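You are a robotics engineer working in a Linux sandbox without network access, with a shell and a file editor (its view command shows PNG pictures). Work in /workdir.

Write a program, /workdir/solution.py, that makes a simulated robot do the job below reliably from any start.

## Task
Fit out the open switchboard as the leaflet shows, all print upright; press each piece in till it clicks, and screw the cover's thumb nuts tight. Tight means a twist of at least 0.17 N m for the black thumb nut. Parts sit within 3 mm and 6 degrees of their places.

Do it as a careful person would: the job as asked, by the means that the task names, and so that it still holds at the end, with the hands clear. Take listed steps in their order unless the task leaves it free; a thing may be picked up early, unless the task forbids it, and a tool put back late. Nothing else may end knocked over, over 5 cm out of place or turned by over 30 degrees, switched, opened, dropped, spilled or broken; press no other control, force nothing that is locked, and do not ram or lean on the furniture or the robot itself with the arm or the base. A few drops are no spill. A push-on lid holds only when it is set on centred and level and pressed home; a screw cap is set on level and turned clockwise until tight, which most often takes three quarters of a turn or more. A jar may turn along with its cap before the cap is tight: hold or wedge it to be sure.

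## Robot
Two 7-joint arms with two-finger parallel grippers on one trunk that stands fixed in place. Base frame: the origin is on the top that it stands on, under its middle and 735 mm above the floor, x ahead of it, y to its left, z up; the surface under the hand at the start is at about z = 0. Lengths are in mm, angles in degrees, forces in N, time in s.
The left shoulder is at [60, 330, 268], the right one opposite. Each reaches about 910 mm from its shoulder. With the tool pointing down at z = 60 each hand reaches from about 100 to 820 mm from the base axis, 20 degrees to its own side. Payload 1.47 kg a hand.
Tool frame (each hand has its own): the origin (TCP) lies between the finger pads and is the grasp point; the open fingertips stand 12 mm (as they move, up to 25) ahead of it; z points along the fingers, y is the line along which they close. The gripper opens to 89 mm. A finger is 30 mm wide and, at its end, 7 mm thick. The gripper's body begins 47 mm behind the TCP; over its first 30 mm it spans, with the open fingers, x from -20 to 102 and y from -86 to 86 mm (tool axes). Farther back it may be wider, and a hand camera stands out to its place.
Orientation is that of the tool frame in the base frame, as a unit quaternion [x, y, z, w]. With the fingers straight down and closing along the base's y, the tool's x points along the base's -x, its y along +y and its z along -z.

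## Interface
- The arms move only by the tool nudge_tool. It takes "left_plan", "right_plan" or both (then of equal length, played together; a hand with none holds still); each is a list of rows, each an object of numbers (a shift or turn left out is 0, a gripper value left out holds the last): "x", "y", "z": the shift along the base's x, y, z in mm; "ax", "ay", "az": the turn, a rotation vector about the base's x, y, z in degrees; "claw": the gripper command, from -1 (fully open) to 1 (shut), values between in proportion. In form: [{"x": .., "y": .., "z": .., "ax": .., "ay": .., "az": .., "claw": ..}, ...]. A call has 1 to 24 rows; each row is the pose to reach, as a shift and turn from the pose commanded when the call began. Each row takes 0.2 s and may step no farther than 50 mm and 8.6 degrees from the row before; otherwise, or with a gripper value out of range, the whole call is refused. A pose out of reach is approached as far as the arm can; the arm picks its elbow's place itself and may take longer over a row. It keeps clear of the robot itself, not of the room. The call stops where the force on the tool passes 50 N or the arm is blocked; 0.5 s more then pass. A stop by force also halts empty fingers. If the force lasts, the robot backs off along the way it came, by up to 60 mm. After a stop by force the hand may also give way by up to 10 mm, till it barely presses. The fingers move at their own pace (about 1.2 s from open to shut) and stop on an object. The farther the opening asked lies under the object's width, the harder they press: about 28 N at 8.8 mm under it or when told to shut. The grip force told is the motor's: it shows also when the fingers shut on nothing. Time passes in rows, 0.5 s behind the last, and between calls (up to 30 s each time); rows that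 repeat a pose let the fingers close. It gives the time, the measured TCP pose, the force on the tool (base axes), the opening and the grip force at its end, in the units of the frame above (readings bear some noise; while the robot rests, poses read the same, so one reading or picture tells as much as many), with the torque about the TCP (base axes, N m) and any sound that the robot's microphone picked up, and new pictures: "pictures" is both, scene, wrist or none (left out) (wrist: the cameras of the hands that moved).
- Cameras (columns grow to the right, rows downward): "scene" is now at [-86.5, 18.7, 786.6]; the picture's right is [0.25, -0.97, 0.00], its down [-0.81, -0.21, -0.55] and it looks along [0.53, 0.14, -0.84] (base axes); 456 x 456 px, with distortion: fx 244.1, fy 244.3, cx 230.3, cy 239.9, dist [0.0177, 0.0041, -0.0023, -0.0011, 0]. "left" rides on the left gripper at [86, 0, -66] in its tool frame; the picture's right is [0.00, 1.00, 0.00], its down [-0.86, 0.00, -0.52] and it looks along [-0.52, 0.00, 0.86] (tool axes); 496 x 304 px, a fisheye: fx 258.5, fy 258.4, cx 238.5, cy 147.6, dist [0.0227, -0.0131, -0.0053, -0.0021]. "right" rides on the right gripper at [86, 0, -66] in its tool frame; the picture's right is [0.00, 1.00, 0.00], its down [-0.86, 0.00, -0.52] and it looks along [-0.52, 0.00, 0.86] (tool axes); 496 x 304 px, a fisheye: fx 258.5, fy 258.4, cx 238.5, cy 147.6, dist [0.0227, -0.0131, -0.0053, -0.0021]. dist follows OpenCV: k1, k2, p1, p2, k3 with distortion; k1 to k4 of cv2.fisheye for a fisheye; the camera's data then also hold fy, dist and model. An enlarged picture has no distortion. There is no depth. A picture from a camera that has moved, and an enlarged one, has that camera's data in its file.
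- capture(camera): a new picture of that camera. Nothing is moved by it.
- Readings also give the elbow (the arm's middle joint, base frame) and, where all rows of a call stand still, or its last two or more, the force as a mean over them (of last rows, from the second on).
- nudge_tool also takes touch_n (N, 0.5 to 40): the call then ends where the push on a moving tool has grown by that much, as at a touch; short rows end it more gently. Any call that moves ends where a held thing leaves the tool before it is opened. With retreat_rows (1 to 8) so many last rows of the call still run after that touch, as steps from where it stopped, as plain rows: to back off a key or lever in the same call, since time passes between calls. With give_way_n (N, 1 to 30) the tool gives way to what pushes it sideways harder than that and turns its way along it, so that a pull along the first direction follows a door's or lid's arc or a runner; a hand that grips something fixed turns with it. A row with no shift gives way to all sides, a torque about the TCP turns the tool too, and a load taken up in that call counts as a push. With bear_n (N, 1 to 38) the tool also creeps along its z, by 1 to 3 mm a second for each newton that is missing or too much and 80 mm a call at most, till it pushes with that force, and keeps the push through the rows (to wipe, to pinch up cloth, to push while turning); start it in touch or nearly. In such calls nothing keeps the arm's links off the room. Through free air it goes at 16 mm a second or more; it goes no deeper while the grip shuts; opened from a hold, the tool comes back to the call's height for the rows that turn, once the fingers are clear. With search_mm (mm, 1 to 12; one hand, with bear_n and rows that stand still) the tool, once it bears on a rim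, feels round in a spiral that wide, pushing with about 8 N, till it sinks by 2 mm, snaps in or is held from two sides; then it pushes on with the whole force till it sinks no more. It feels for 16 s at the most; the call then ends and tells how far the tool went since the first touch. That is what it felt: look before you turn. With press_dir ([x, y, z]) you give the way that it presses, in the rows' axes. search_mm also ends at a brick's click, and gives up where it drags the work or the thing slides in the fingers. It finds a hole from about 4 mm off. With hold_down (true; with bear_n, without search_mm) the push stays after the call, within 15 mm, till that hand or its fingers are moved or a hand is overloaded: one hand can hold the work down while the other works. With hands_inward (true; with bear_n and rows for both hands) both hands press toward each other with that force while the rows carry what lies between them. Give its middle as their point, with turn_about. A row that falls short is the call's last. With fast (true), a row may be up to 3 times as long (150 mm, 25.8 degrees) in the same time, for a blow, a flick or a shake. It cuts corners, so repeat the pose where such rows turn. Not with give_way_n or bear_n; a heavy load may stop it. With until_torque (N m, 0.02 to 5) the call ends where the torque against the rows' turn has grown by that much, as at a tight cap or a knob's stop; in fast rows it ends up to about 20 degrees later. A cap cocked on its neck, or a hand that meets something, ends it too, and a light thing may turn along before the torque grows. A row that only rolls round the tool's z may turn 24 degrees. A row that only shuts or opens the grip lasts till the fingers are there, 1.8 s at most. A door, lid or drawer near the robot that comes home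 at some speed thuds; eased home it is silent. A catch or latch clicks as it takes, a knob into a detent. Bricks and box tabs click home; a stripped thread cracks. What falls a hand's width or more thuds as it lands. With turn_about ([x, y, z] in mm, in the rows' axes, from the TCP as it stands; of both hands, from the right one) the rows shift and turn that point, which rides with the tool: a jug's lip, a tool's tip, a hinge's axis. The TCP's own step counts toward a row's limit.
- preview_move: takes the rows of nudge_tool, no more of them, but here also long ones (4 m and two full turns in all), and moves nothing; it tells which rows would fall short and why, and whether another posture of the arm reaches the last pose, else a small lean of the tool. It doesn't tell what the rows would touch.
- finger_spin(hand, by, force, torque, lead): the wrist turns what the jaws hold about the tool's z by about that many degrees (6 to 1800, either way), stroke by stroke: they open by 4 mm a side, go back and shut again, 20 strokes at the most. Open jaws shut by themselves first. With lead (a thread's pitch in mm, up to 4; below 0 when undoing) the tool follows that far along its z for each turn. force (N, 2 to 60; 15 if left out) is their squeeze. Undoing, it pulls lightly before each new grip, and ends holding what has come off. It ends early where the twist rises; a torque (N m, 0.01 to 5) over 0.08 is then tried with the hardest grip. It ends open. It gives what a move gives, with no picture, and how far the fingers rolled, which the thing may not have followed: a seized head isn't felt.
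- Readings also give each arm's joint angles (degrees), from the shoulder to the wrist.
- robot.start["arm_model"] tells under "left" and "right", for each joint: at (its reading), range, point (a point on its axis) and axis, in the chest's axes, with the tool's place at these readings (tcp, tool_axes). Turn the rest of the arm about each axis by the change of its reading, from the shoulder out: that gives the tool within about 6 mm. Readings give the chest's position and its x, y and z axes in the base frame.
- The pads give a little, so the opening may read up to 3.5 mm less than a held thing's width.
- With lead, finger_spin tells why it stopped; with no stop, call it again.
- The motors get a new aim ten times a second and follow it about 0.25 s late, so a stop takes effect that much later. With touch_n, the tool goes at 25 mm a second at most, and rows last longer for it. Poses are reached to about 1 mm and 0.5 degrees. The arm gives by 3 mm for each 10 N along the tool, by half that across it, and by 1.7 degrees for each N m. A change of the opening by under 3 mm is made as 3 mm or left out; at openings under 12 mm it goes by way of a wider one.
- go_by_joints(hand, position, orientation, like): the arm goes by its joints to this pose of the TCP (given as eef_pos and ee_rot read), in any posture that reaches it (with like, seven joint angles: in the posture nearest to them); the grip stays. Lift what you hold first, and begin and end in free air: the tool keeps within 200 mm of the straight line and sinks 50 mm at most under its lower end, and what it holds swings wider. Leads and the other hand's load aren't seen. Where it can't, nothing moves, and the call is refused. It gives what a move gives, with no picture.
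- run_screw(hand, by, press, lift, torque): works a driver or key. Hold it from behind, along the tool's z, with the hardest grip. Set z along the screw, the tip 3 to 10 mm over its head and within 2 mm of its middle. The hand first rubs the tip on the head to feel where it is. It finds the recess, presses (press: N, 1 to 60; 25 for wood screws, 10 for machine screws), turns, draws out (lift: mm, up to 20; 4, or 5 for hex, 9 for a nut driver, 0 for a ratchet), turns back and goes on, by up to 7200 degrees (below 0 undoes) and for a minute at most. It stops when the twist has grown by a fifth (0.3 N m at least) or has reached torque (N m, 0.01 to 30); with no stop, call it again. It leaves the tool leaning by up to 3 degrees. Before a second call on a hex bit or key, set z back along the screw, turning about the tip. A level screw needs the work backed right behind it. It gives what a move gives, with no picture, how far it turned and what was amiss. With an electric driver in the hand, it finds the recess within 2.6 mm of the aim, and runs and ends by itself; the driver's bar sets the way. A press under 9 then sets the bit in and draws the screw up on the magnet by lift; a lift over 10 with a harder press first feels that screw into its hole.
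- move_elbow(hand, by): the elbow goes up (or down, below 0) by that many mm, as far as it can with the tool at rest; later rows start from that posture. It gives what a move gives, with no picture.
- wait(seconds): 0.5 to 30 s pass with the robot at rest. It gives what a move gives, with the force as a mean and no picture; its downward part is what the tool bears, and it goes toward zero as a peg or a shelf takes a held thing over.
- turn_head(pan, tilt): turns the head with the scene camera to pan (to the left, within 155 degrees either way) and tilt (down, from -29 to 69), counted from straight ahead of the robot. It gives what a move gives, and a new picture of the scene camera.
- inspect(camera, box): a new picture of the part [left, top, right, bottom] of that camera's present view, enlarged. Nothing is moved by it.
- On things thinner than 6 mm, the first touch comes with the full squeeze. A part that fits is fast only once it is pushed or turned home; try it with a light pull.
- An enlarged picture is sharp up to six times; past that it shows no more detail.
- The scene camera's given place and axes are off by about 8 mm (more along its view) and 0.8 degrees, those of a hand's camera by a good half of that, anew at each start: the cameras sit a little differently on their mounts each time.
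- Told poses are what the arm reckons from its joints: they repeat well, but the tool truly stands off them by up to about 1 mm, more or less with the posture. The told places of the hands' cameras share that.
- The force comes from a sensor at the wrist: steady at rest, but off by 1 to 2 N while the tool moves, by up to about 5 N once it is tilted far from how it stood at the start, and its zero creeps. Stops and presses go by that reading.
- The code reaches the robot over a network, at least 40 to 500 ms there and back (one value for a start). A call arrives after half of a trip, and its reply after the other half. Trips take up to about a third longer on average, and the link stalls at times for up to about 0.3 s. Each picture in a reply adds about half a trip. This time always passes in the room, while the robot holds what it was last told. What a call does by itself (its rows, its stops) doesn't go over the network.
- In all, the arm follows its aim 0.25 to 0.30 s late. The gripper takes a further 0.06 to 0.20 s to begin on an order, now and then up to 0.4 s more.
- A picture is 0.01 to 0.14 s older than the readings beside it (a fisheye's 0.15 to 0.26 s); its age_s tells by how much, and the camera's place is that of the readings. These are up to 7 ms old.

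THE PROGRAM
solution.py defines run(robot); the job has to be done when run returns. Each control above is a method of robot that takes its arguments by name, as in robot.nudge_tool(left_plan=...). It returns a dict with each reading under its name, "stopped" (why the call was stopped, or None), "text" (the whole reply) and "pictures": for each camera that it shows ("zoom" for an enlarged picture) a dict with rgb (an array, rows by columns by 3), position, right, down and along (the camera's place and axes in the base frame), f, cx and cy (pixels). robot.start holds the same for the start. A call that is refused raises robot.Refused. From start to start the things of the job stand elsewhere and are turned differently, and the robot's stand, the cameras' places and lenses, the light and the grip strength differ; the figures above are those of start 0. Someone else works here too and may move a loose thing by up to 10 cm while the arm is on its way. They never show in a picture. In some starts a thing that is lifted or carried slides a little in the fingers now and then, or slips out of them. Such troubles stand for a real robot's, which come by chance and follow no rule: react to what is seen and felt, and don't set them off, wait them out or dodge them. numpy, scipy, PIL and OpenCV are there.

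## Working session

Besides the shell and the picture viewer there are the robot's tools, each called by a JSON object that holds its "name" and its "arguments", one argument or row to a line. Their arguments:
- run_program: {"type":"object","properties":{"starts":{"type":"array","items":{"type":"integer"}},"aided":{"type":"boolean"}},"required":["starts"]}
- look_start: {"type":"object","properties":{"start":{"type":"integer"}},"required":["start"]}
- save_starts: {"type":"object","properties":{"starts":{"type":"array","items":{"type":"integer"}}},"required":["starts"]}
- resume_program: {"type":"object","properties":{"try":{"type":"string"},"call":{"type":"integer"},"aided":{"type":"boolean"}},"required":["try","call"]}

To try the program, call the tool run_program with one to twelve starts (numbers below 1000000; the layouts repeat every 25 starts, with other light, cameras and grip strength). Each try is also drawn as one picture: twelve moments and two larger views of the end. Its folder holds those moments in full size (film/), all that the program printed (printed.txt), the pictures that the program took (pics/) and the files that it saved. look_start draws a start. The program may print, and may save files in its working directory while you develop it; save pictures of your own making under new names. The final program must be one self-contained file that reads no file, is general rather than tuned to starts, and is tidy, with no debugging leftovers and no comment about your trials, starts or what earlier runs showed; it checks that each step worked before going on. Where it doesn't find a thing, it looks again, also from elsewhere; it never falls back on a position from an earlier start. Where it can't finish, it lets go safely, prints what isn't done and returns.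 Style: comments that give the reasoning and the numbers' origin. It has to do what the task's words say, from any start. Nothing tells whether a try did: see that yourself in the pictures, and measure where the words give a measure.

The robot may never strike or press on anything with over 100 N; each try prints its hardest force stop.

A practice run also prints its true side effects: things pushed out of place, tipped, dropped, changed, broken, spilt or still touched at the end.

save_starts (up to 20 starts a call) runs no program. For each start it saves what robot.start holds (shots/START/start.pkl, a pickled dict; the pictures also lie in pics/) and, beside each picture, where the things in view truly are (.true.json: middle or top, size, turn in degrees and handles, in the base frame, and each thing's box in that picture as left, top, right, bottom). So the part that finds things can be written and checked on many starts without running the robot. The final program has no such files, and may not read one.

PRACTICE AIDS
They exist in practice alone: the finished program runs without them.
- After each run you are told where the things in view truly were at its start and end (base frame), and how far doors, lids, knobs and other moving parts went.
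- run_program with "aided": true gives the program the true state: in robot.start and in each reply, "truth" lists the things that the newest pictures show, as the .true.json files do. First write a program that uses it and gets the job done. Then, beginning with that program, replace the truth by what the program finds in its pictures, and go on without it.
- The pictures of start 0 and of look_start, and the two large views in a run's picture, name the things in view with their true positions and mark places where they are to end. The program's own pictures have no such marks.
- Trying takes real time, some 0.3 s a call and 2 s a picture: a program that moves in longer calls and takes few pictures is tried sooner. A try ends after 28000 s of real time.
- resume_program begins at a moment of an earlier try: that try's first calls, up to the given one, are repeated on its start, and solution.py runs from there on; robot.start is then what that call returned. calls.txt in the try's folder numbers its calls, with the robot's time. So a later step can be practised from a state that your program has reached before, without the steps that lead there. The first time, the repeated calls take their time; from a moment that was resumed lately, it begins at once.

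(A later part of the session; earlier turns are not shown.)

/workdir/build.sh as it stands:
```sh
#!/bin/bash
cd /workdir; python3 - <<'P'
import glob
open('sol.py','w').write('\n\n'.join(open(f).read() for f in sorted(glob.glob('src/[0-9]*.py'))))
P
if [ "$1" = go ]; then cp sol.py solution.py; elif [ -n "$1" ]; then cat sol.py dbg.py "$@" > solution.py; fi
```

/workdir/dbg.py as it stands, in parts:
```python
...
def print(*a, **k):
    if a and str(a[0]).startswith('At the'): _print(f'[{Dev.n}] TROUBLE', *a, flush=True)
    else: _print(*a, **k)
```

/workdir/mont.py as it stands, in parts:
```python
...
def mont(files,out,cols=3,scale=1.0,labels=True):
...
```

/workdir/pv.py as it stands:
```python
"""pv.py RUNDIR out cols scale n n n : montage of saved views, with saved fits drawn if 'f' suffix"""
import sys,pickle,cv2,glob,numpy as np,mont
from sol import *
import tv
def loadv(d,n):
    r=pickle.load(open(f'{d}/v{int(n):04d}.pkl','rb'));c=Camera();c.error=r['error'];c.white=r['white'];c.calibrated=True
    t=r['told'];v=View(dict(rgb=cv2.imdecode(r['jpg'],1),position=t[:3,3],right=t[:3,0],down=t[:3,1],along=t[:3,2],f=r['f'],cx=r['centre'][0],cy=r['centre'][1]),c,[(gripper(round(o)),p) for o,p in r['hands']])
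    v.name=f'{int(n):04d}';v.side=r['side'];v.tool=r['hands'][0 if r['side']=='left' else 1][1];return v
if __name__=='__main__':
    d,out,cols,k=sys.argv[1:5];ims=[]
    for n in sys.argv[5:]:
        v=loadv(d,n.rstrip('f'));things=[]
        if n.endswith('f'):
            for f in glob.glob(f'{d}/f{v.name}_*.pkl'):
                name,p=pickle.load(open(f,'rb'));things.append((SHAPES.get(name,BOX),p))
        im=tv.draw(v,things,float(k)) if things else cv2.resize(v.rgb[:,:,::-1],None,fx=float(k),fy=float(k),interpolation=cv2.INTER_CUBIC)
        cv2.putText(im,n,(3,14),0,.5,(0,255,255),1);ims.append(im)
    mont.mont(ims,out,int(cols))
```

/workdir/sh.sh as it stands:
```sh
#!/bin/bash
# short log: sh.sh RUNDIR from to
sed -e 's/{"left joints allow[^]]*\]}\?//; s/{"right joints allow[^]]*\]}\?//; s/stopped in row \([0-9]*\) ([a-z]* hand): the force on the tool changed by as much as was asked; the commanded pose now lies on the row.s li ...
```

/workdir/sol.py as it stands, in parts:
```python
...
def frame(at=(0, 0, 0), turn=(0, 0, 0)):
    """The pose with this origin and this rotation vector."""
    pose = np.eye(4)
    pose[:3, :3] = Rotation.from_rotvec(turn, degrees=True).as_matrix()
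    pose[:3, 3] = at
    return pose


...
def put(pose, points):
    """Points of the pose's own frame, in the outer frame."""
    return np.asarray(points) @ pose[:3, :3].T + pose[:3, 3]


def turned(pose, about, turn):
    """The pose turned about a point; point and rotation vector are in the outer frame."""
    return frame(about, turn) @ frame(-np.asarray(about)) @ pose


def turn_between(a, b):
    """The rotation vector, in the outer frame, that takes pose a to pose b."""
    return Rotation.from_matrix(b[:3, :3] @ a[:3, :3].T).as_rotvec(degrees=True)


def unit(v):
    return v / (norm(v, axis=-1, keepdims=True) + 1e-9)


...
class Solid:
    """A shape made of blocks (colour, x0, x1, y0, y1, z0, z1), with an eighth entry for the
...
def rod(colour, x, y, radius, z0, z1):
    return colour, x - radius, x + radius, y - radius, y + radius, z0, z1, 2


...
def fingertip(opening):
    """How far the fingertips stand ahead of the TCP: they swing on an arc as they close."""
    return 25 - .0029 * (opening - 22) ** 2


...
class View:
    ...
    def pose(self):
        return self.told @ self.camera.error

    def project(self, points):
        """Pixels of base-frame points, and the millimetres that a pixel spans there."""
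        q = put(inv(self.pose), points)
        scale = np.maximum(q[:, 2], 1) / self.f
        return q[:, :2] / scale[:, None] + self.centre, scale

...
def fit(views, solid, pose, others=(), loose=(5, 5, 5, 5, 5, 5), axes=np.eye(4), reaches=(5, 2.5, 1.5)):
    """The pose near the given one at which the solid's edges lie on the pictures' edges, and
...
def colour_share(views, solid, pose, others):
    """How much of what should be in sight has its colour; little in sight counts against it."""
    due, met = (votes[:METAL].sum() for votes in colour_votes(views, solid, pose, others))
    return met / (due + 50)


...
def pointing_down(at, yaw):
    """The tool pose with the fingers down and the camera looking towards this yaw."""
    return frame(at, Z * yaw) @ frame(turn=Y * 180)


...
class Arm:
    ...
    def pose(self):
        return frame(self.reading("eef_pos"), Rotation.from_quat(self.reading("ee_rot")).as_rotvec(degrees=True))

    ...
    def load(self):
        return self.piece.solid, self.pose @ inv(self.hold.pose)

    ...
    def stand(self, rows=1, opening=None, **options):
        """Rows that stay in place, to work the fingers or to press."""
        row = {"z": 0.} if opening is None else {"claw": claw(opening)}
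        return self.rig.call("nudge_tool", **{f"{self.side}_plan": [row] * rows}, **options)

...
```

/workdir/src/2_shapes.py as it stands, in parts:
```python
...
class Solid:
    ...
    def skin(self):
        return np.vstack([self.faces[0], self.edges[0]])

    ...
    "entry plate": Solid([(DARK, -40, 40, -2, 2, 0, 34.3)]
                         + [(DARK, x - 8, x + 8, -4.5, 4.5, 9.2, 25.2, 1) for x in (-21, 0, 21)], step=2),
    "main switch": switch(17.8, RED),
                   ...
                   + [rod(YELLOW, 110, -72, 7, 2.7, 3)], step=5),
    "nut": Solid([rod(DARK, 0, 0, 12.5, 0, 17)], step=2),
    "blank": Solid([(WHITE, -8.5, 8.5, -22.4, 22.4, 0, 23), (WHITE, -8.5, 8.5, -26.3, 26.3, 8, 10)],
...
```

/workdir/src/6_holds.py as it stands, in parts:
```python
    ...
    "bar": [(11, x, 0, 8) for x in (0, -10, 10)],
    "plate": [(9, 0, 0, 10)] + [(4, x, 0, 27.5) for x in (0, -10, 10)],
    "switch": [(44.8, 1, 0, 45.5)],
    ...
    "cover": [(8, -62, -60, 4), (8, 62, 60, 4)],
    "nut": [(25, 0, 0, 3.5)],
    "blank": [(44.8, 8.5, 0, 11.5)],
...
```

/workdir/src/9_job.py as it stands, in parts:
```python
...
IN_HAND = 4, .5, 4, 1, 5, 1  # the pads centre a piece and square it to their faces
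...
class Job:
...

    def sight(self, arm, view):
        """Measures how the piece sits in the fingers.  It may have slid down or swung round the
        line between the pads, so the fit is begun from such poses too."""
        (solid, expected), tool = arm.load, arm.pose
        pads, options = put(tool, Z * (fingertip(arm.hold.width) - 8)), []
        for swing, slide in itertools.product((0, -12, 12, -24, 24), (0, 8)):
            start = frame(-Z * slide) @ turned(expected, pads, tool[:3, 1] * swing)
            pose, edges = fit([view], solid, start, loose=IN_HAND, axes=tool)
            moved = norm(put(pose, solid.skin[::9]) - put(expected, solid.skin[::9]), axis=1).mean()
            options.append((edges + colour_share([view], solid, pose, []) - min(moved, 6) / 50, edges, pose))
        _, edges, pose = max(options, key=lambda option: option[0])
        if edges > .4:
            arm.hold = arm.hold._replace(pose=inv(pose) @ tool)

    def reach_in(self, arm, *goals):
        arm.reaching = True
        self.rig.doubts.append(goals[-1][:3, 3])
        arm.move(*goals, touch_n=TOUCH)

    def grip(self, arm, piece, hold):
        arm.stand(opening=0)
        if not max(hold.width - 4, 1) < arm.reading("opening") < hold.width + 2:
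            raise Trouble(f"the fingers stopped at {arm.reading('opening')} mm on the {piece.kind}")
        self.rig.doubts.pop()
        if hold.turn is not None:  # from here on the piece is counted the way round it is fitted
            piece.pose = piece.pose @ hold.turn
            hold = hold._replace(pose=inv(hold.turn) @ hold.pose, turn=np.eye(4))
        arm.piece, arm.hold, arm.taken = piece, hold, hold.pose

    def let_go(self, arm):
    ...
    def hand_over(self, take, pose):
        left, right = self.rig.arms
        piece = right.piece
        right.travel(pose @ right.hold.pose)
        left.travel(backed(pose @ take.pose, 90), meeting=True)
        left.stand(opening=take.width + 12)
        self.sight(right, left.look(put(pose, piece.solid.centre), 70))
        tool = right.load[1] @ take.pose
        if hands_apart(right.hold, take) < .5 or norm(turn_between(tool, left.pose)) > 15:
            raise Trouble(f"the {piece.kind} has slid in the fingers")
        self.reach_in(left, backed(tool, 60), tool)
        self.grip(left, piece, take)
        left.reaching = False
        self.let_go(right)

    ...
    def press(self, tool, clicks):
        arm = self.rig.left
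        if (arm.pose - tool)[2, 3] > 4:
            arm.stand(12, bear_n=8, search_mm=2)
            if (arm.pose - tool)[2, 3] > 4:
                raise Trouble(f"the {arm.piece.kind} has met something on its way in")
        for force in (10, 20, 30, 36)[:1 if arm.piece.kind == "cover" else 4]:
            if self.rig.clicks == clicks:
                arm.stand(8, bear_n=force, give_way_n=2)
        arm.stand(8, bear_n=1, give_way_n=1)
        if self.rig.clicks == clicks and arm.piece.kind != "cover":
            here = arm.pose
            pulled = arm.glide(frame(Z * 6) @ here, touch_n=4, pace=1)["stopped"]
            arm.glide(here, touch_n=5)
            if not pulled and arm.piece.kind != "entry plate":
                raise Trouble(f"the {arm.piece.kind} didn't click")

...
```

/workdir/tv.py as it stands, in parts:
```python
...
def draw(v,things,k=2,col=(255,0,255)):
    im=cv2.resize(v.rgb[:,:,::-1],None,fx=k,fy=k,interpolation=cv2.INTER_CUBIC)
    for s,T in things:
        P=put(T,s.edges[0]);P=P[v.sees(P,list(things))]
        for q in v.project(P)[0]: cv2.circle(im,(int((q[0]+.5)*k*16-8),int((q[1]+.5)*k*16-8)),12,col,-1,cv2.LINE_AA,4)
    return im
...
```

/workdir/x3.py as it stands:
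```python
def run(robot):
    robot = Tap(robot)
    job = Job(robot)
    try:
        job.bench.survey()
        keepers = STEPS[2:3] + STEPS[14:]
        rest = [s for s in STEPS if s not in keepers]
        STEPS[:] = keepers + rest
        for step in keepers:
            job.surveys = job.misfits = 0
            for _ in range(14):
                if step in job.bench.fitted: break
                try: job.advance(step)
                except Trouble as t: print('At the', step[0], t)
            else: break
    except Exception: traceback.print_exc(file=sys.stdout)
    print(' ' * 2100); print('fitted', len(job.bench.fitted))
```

```bash
cd /workdir && grep -n "search" runs/021_start8/printed.txt | cut -c1-900; ./sh.sh runs/021_start8 61 77 220 | grep -v search; ./sh.sh runs/021_start1 100 116 240
```

```text
24:[39] search 19s missing [] cover [783. 589.  11.] [0 0 1] 0.91; cartridge [299. -57.   7.] [-1  0  0] 0.03; cartridge [390. -70.   7.] [-1  0  0] 0.07; blue bar [551. 176.   5.] [0 1 0] 0.14; leakage switch [242.  73.  18.] [1 0 0] 0.58; nut [714. 365.   8.] [0 0 1] 1.00; green breaker [457.  40.  37.] [0 0 1] 0.70; blue breaker [476.  81.  37.] [0 0 1] 0.80; main switch [374.  39.  37.] [0 0 1] 1.68; blank [602. 283.   9.] [1 0 0] 0.07; nut [421. 175.   8.] [0 0 1] 1.00; blue breaker [382. 141.  37.] [0 0 1] 1.35; surge base [144. 199.  18.] [-1  0  0] 0.10; green breaker [256. 245.  37.] [0 0 1] 0.96; yellow breaker [382. 245.  37.] [0 0 1] 2.87; yellow breaker [298. 298.  37.] [0 0 1] 1.73; entry plate [700. 272.  17.] [0 0 1] 1.00; blank [317. 124.   9.] [1 0 0] 0.07; green bar [637. 179.   5.] [0 1 0] 0.04
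72:[76] search 1s missing [] cartridge [299. -57.   7.] [-1  0  0] 0.03; cartridge [390. -70.   7.] [-1  0  0] 0.07; blue bar [551. 176.   5.] [0 1 0] 0.14; leakage switch [242.  73.  18.] [1 0 0] 0.58; nut [714. 364.   8.] [0 0 1] 1.00; green breaker [457.  40.  37.] [0 0 1] 0.70; blue breaker [476.  81.  37.] [0 0 1] 0.80; main switch [374.  39.  37.] [0 0 1] 1.68; blank [602. 283.   9.] [1 0 0] 0.07; nut [421. 175.   8.] [0 0 1] 1.00; blue breaker [382. 141.  37.] [0 0 1] 1.35; surge base [144. 199.  18.] [-1  0  0] 0.10; green breaker [256. 245.  37.] [0 0 1] 0.96; yellow breaker [382. 245.  37.] [0 0 1] 2.87; yellow breaker [298. 298.  37.] [0 0 1] 1.73; blank [317. 124.   9.] [1 0 0] 0.07; green bar [637. 179.   5.] [0 1 0] 0.04; cover [839. 539.  11.] [0 0 1] 0.66
[61]    fit insert entry plate 0.77 shift [-2.4  0.4  3.6] turn [-0.5  1.4 -0.1]
[61] PICK cover left [783.2 589.   11. ] score 1.80 merit 0.80 w 8 o 22 z [  0.   0. -10.]
[62]   t121 go_by_ l  [696.6 590.8 133.4] [290.8  25.1 133.4] F [0.0, 0.0, -0.8] o 17.6 g 0.1  
[63]   t122 nudge_ l {'open': 22.0} [696.6 590.8 133.7] [290.8  25.1 133.7] F [0.0, 0.0, -0.5] o 22.4 g 0.1  
[65]   t127 nudge_ l {'touch_n': 8} [696.7 589.9  29.3] [290.2  24.4  29.3] F [0.2, -0.1, 0.9] o 22.4 g 0.1  
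[65]       miss [ 0.4 -0.2  0.9] [ 0.  -0.3 -0.2]
[66]   t129 nudge_ l {'open': 0.0} [696.6 589.9  29.1] [290.1  24.5  29.1] F [0.1, -0.3, -0.2] o 0.0 g 20.5  
[66] TROUBLE At the cover the fingers stopped at 0.0 mm on the cover
[67]   t130 nudge_ l {'open': 9.0} [696.6 589.9  29.2] [290.1  24.5  29.2] F [0.1, -0.2, 0.0] o 10.0 g 0.0  
[68]   t132 nudge_ l  [696.1 589.9 132.9] [289.8  24.8 132.9] F [0.2, 0.1, -0.1] o 10.0 g 0.1  
[68] LOOKAROUND [696.3 590.1  28.4]
[69]   t134 go_by_ l  [632.7 647.9 296.6] [285.8 110.7 296.6] F [1.1, -0.4, 0.5] o 10.0 g 0.0  
[71]   t138 go_by_ l  [621.1 547.6 296.8] [206.8  47.8 296.8] F [-0.5, -1.0, -0.1] o 10.0 g 0.1  
[73]   t143 go_by_ l  [627.1 539.1 297.4] [205.   37.5 297.4] F [0.7, -0.3, 0.4] o 10.0 g 0.0  
[75]   t146 go_by_ l  [723.3 508.7 297.4] [251.8 -51.9 297.4] F [-0.7, -0.8, -0.4] o 10.0 g 0.1  
[76]    check cover 0.16 col 0.69 [4.  0.4 0. ] [-0.   0.  -0.8]
[76]    check nut 0.57 col 0.69 [ 0.4 -0.7 -0. ] [-0.  0. -0.]
[76] PICK nut left [714.5 364.1   8.5] score 1.58 merit 0.58 w 25.0 o 39.0 z [  0.  -0. -10.]
[77]   t151 go_by_ l  [714.6 364.6 134.2] [ 143.9 -147.8  134.2] F [0.3, 0.2, -0.5] o 10.0 g 0.0  
[100]    sight entry plate 0.78 col 0.89 tool on piece [-0.8 -0.4  1.4] [ 0.1  0.5 -0.2]
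[100]    fit aim box 0.66 shift [-1.   0.8  0.4] turn [0.  0.  0.1]
[101]   t234 nudge_ l {'touch_n': 8} [443.3 431.4  90. ] [-0.7 92.  90. ] F [0.2, 0.0, -0.2] o 9.9 g 28.1  
[101]       miss [-0.8 -0.  -0. ] [0.2 0.2 0.2]
[102]    sight entry plate 0.82 col 0.88 tool on piece [-1.2 -0.5  3. ] [ 0.1  0.9 -0.1]
[102]    fit aim box 0.66 shift [-0.2  0.2  0.3] turn [ 0. -0. -0.]
[103]   t235 nudge_ l {'touch_n': 8} [444.8 431.9  88.7] [ 0.7 91.3 88.7] F [0.3, -0.2, -0.1] o 9.9 g 27.9  
[103]       miss [0.6 0.2 0.1] [-0.1 -0.3 -0.1]
[104]   t236 nudge_ l {'touch_n': 5} [444.7 431.7  87.9] [ 0.5 91.2 87.9] F [0.0, -0.9, 0.3] o 9.9 g 27.4 stopped in row 1 (left hand): TOUCH 
[104]       miss [ 0.5 -0.  40.3] [-0.1 -0.2 -0.3]
[105]   t241 nudge_ l {'bear_n': 8, 'search_mm': 2} [443.1 430.9  52.4] [-1.2 91.8 52.4] F [-0.1, 0.0, 1.2] o 9.9 g 28.5 stopped in row 12 (left hand): it sank and bears again, or is held from two sides; the commanded pose is now the measur
[106]   t244 nudge_ l {'bear_n': 10, 'give_way_n': 2} [443.8 431.   52.5] [-0.6 91.3 52.5] F [-1.6, -0.6, 10.2] o 9.9 g 27.9  
[107]   t246 nudge_ l {'bear_n': 20, 'give_way_n': 2} [443.8 431.   52.4] [-0.6 91.3 52.4] F [-2.7, -0.8, 21.2] o 9.9 g 27.9  
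[108]   t249 nudge_ l {'bear_n': 30, 'give_way_n': 2} [443.7 431.1  52.3] [-0.6 91.5 52.3] F [-0.4, 0.2, 28.5] o 9.9 g 28.2  
[109]   t251 nudge_ l {'bear_n': 36, 'give_way_n': 2} [443.6 431.2  52.3] [-0.6 91.6 52.3] F [-0.8, 0.2, 35.9] o 9.9 g 27.9  
[110]   t254 nudge_ l {'bear_n': 1, 'give_way_n': 1} [442.7 431.   52.5] [-1.4 92.1 52.5] F [2.2, 0.7, 1.9] o 9.9 g 27.9  
[111]   t255 nudge_ l {'touch_n': 4} [442.4 431.1  53.3] [-1.6 92.4 53.3] F [3.6, 1.0, -0.6] o 9.9 g 28.3 stopped in row 5 (left hand): TOUCH 
[111]       miss [-0.3  0.1 -5.2] [ 0.2 -0.1 -0.1]
[112]   t256 nudge_ l {'touch_n': 5} [442.4 431.1  53. ] [-1.6 92.4 53. ] F [3.0, 0.8, 0.8] o 9.9 g 27.9  
[112]       miss [-0.3  0.1  0.5] [ 0.  -0.  -0.1]
[113]   t258 nudge_ l {'open': 18.0} [441.6 430.8  51.9] [-2.3 92.7 51.9] F [0.3, -0.1, 0.1] o 18.5 g 0.0  
[114]   t259 nudge_ l  [441.1 431.6 134.6] [ -2.1  93.7 134.6] F [0.2, -0.1, 0.1] o 18.5 g 0.1  
[115]    fit insert entry plate 0.76 shift [-3.   1.3  2.6] turn [-0.4  1.3 -0.5]
[115] PICK cover left [758.4 566.6  11. ] score 1.80 merit 0.80 w 8 o 22 z [  0.  -0. -10.]
[116]   t263 go_by_ l  [672.3 568.  134.1] [258.   27.3 134.1] F [0.1, 0.0, 0.3] o 18.5 g 0.1  
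```

```bash
cd /workdir && python3 pv.py runs/021_start8 v/a.png 3 1 83f 47f 49f 2>&1 | tail -3; ls runs/021_start8 | tr '\n' ' ' | cut -c1-1500
```

```text
calls.txt f0047_box.pkl f0047_hand.pkl f0049_box.pkl f0049_hand.pkl f0061_ent.pkl f0083_hand.pkl f0084_hand.pkl f0085_hand.pkl f0086_hand.pkl f0087_hand.pkl f0088_hand.pkl f0089_hand.pkl f0090_hand.pkl f0091_hand.pkl f0092_hand.pkl f0093_hand.pkl film film.png pics printed.txt s0039.pkl s0044.pkl s0061.pkl s0066.pkl s0076.pkl s0081.pkl s0083.pkl s0084.pkl s0085.pkl s0086.pkl s0087.pkl s0088.pkl s0089.pkl s0090.pkl s0091.pkl s0092.pkl solution.py start.pkl v0002.pkl v0004.pkl v0006.pkl v0008.pkl v0010.pkl v0012.pkl v0015.pkl v0017.pkl v0019.pkl v0021.pkl v0024.pkl v0026.pkl v0028.pkl v0030.pkl v0032.pkl v0035.pkl v0037.pkl v0039.pkl v0042.pkl v0047.pkl v0049.pkl v0061.pkl v0064.pkl v0070.pkl v0072.pkl v0074.pkl v0076.pkl v0079.pkl v0083.pkl v0084.pkl v0085.pkl v0086.pkl v0087.pkl v0088.pkl v0089.pkl v0090.pkl v0091.pkl v0092.pkl v0093.pkl 
```

```bash
cd /workdir && python3 pv.py runs/021_start8 v/a.png 3 1.3 83 47 49 83f 47f 49f
```

```text
(no output)
```

View /workdir/v/a.png

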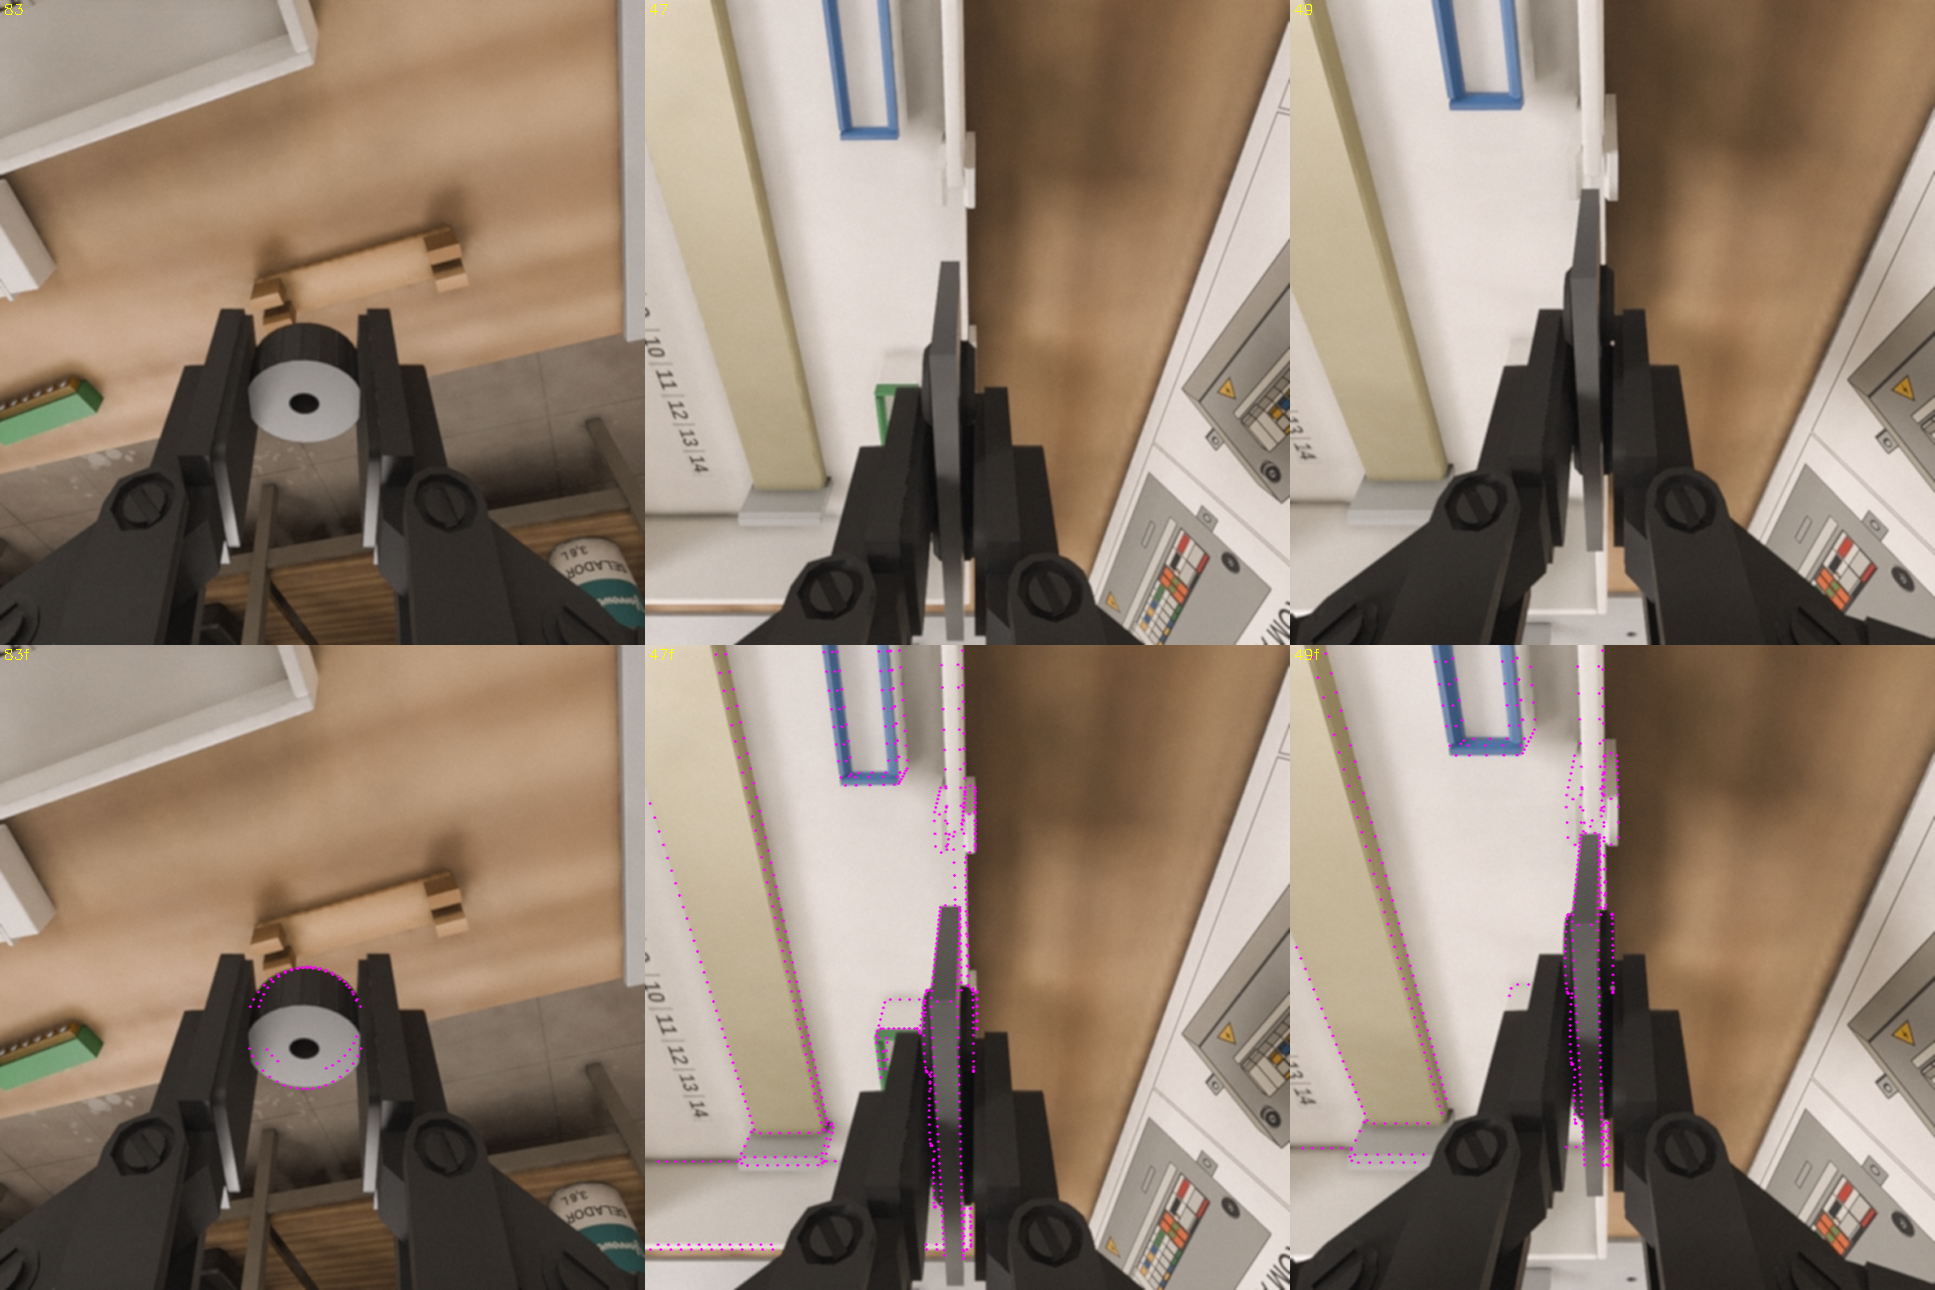

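```bash
cd /workdir && cat > t17.py <<'E'
from pv import *
np.set_printoptions(precision=2,suppress=True,linewidth=200)
import sol
ims=[]
v=loadv('runs/021_start8',83)
for z0,h in ((0,17),(3,17),(5,17)):
    S=Solid([rod(DARK,0,0,12.5,z0,h),rod(METAL,0,0,3.2,h-.3,h)],step=2)
    hold=pointing_down((0,0,3+fingertip(25)),0)
    for sw in (0,):
        p0=v.tool@inv(hold)
        p,e=fit([v],S,p0,loose=(3,1,3,1,5,1),axes=v.tool)
        d=inv(p0)@p
        print(z0,h,e,d[:3,3],turn_between(np.eye(4),d))
        ims.append(tv.draw(v,[(S,p)],3)[650:1100,450:950])
# nut on the table in views of run
for d,ns in (('runs/021_start8',(79,76,74,6,8,4,32,30,39,37)),):
    for n in ns:
        try: v=loadv(d,n)
        except: continue
        for c in ((714,364.5,8),(421,175,8)):
            q,s=v.project([c]);x,y=q[0].astype(int);r=int(22/s[0])
            if r<x<496-r and r<y<496-r and s[0]<.75:
                el=np.degrees(np.arcsin(unit(v.pose[:3,3]-c)[2]))
                im=cv2.resize(v.rgb[y-r:y+r,x-r:x+r,::-1],(450,450),interpolation=cv2.INTER_CUBIC);cv2.putText(im,f'{n} {el:.0f}',(3,14),0,.5,(0,255,255),1);ims.append(im)
mont.mont(ims[:8],'v/a.png',4)
E
python3 t17.py
```

```text
0 17 0.7997136411654931 [-0.36 -0.26  1.4 ] [ 0.06 -0.4  -0.01]
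3 17 0.9007920012867618 [ 4.66 -0.49 -1.96] [ 0.05 -4.22  0.  ]
5 17 0.9719003310322342 [ 0.79 -0.31  0.62] [ 0.09 -1.27  0.  ]
```

View /workdir/v/a.png

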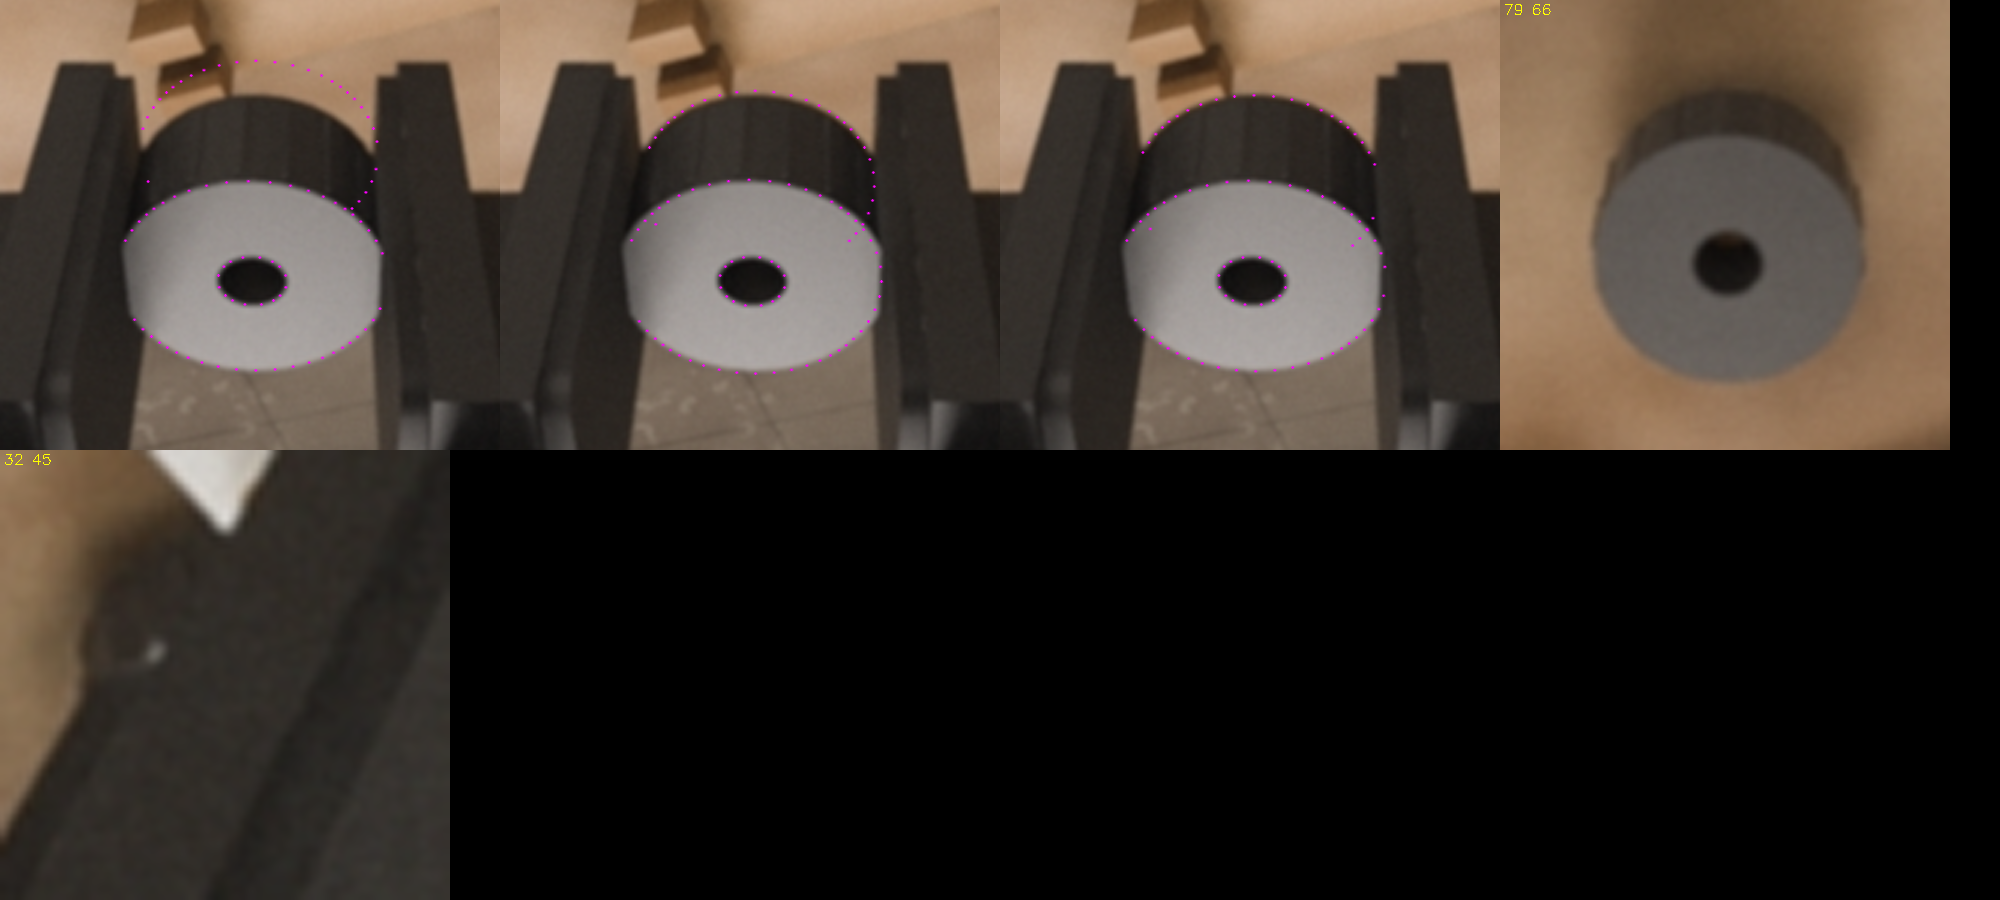

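```bash
cd /workdir && python3 - <<'E'
import re
def sub(f,a,b):
    s=open(f).read(); assert s.count(a)==1,(f,a,s.count(a)); open(f,'w').write(s.replace(a,b))
sub('src/2_shapes.py','''"nut": Solid([rod(DARK, 0, 0, 12.5, 0, 17)], step=2),''','''"nut": Solid([rod(DARK, 0, 0, 12.5, 5, 17), rod(METAL, 0, 0, 6, 0, 5), rod(METAL, 0, 0, 3.2, 16.7, 17)], step=2),''')
sub('src/2_shapes.py','(DARK, x - 8, x + 8, -4.5, 4.5, 9.2, 25.2, 1)','(DARK, x - 8, x + 8, -5, 5, 9.2, 25.2, 1)')
sub('src/6_holds.py','"plate": [(9, 0, 0, 10)]','"plate": [(10, 0, 0, 10)]')
sub('src/6_holds.py','"nut": [(25, 0, 0, 3.5)]','"nut": [(25, 0, 0, 8)]')
s=open('src/9_job.py').read()
a=s.index('    def sight('); b=s.index('    def reach_in')
s=s[:a]+'''    def sight(self, arm, view):
        """Measures how the piece sits in the fingers.  It may have slid down or swung round the
        line between the pads, so fits are begun from such poses too.  One view tells depth
        poorly, so the hold is changed only where a fit is clearly better than it."""
        (solid, expected), tool = arm.load, arm.pose
        pads = put(tool, Z * (fingertip(arm.hold.width) - 8))

        def merit(pose, edges):
            moved = norm(put(pose, solid.skin[::9]) - put(expected, solid.skin[::9]), axis=1).mean()
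            return edges + colour_share([view], solid, pose, []) / 2 - min(moved, 8) / 80

        steady = fit([view], solid, expected, loose=(.1, .5, .1, 1, .1, 1), axes=tool, reaches=(1.5, 1.5))
        starts = (frame(-Z * slide) @ turned(expected, pads, tool[:3, 1] * swing)
                  for swing, slide in itertools.product((0, -12, 12, -24, 24), (0, 8)))
        slid = max((fit([view], solid, start, loose=IN_HAND, axes=tool) for start in starts), key=lambda f: merit(*f))
        print("      sight", round(steady[1], 2), round(merit(*steady), 2), round(slid[1], 2), round(merit(*slid), 2),
              (inv(tool) @ slid[0] - inv(tool) @ expected)[:3, 3], turn_between(inv(tool) @ expected, inv(tool) @ slid[0]))
        if slid[1] > .4 and merit(*slid) > merit(*steady) + .06:
            arm.hold = arm.hold._replace(pose=inv(slid[0]) @ tool)

'''+s[b:]
open('src/9_job.py','w').write(s)
sub('src/9_job.py','''        arm.piece, arm.hold, arm.taken = piece, hold, hold.pose
''','''        # The hand stops up to a millimetre off its aim, and the pads centre the piece only in y.
        hold = hold._replace(pose=hold.pose @ frame(put(inv(piece.pose @ hold.pose), arrived[:3, 3]) * [1, 0, 1]))
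        arm.piece, arm.hold, arm.taken = piece, hold, hold.pose
''')
sub('src/9_job.py','''        arm.stand(opening=0)
        if not max''','''        arrived = arm.pose
        arm.stand(opening=0)
        if not max''')
sub('src/9_job.py','''        tool = right.load[1] @ take.pose
''','''        piece.pose = right.load[1]
        tool = piece.pose @ take.pose
''')
sub('src/9_job.py','''        for force in (10, 20, 30, 36)[:1 if arm.piece.kind == "cover" else 4]:''','''        latches = arm.piece.kind not in ("cover", "entry plate")
        for force in (10, 20, 30, 36) if latches else (10,):''')
sub('src/9_job.py','''self.rig.clicks == clicks and arm.piece.kind != "cover":''','''self.rig.clicks == clicks and latches:''')
sub('src/9_job.py','''if not pulled and arm.piece.kind != "entry plate":''','''if not pulled:''')
E
grep -n "resume\|def run" x3.py; ./build.sh x3.py; python3 -c "import solution"
```

```text
1:def run(robot):
```

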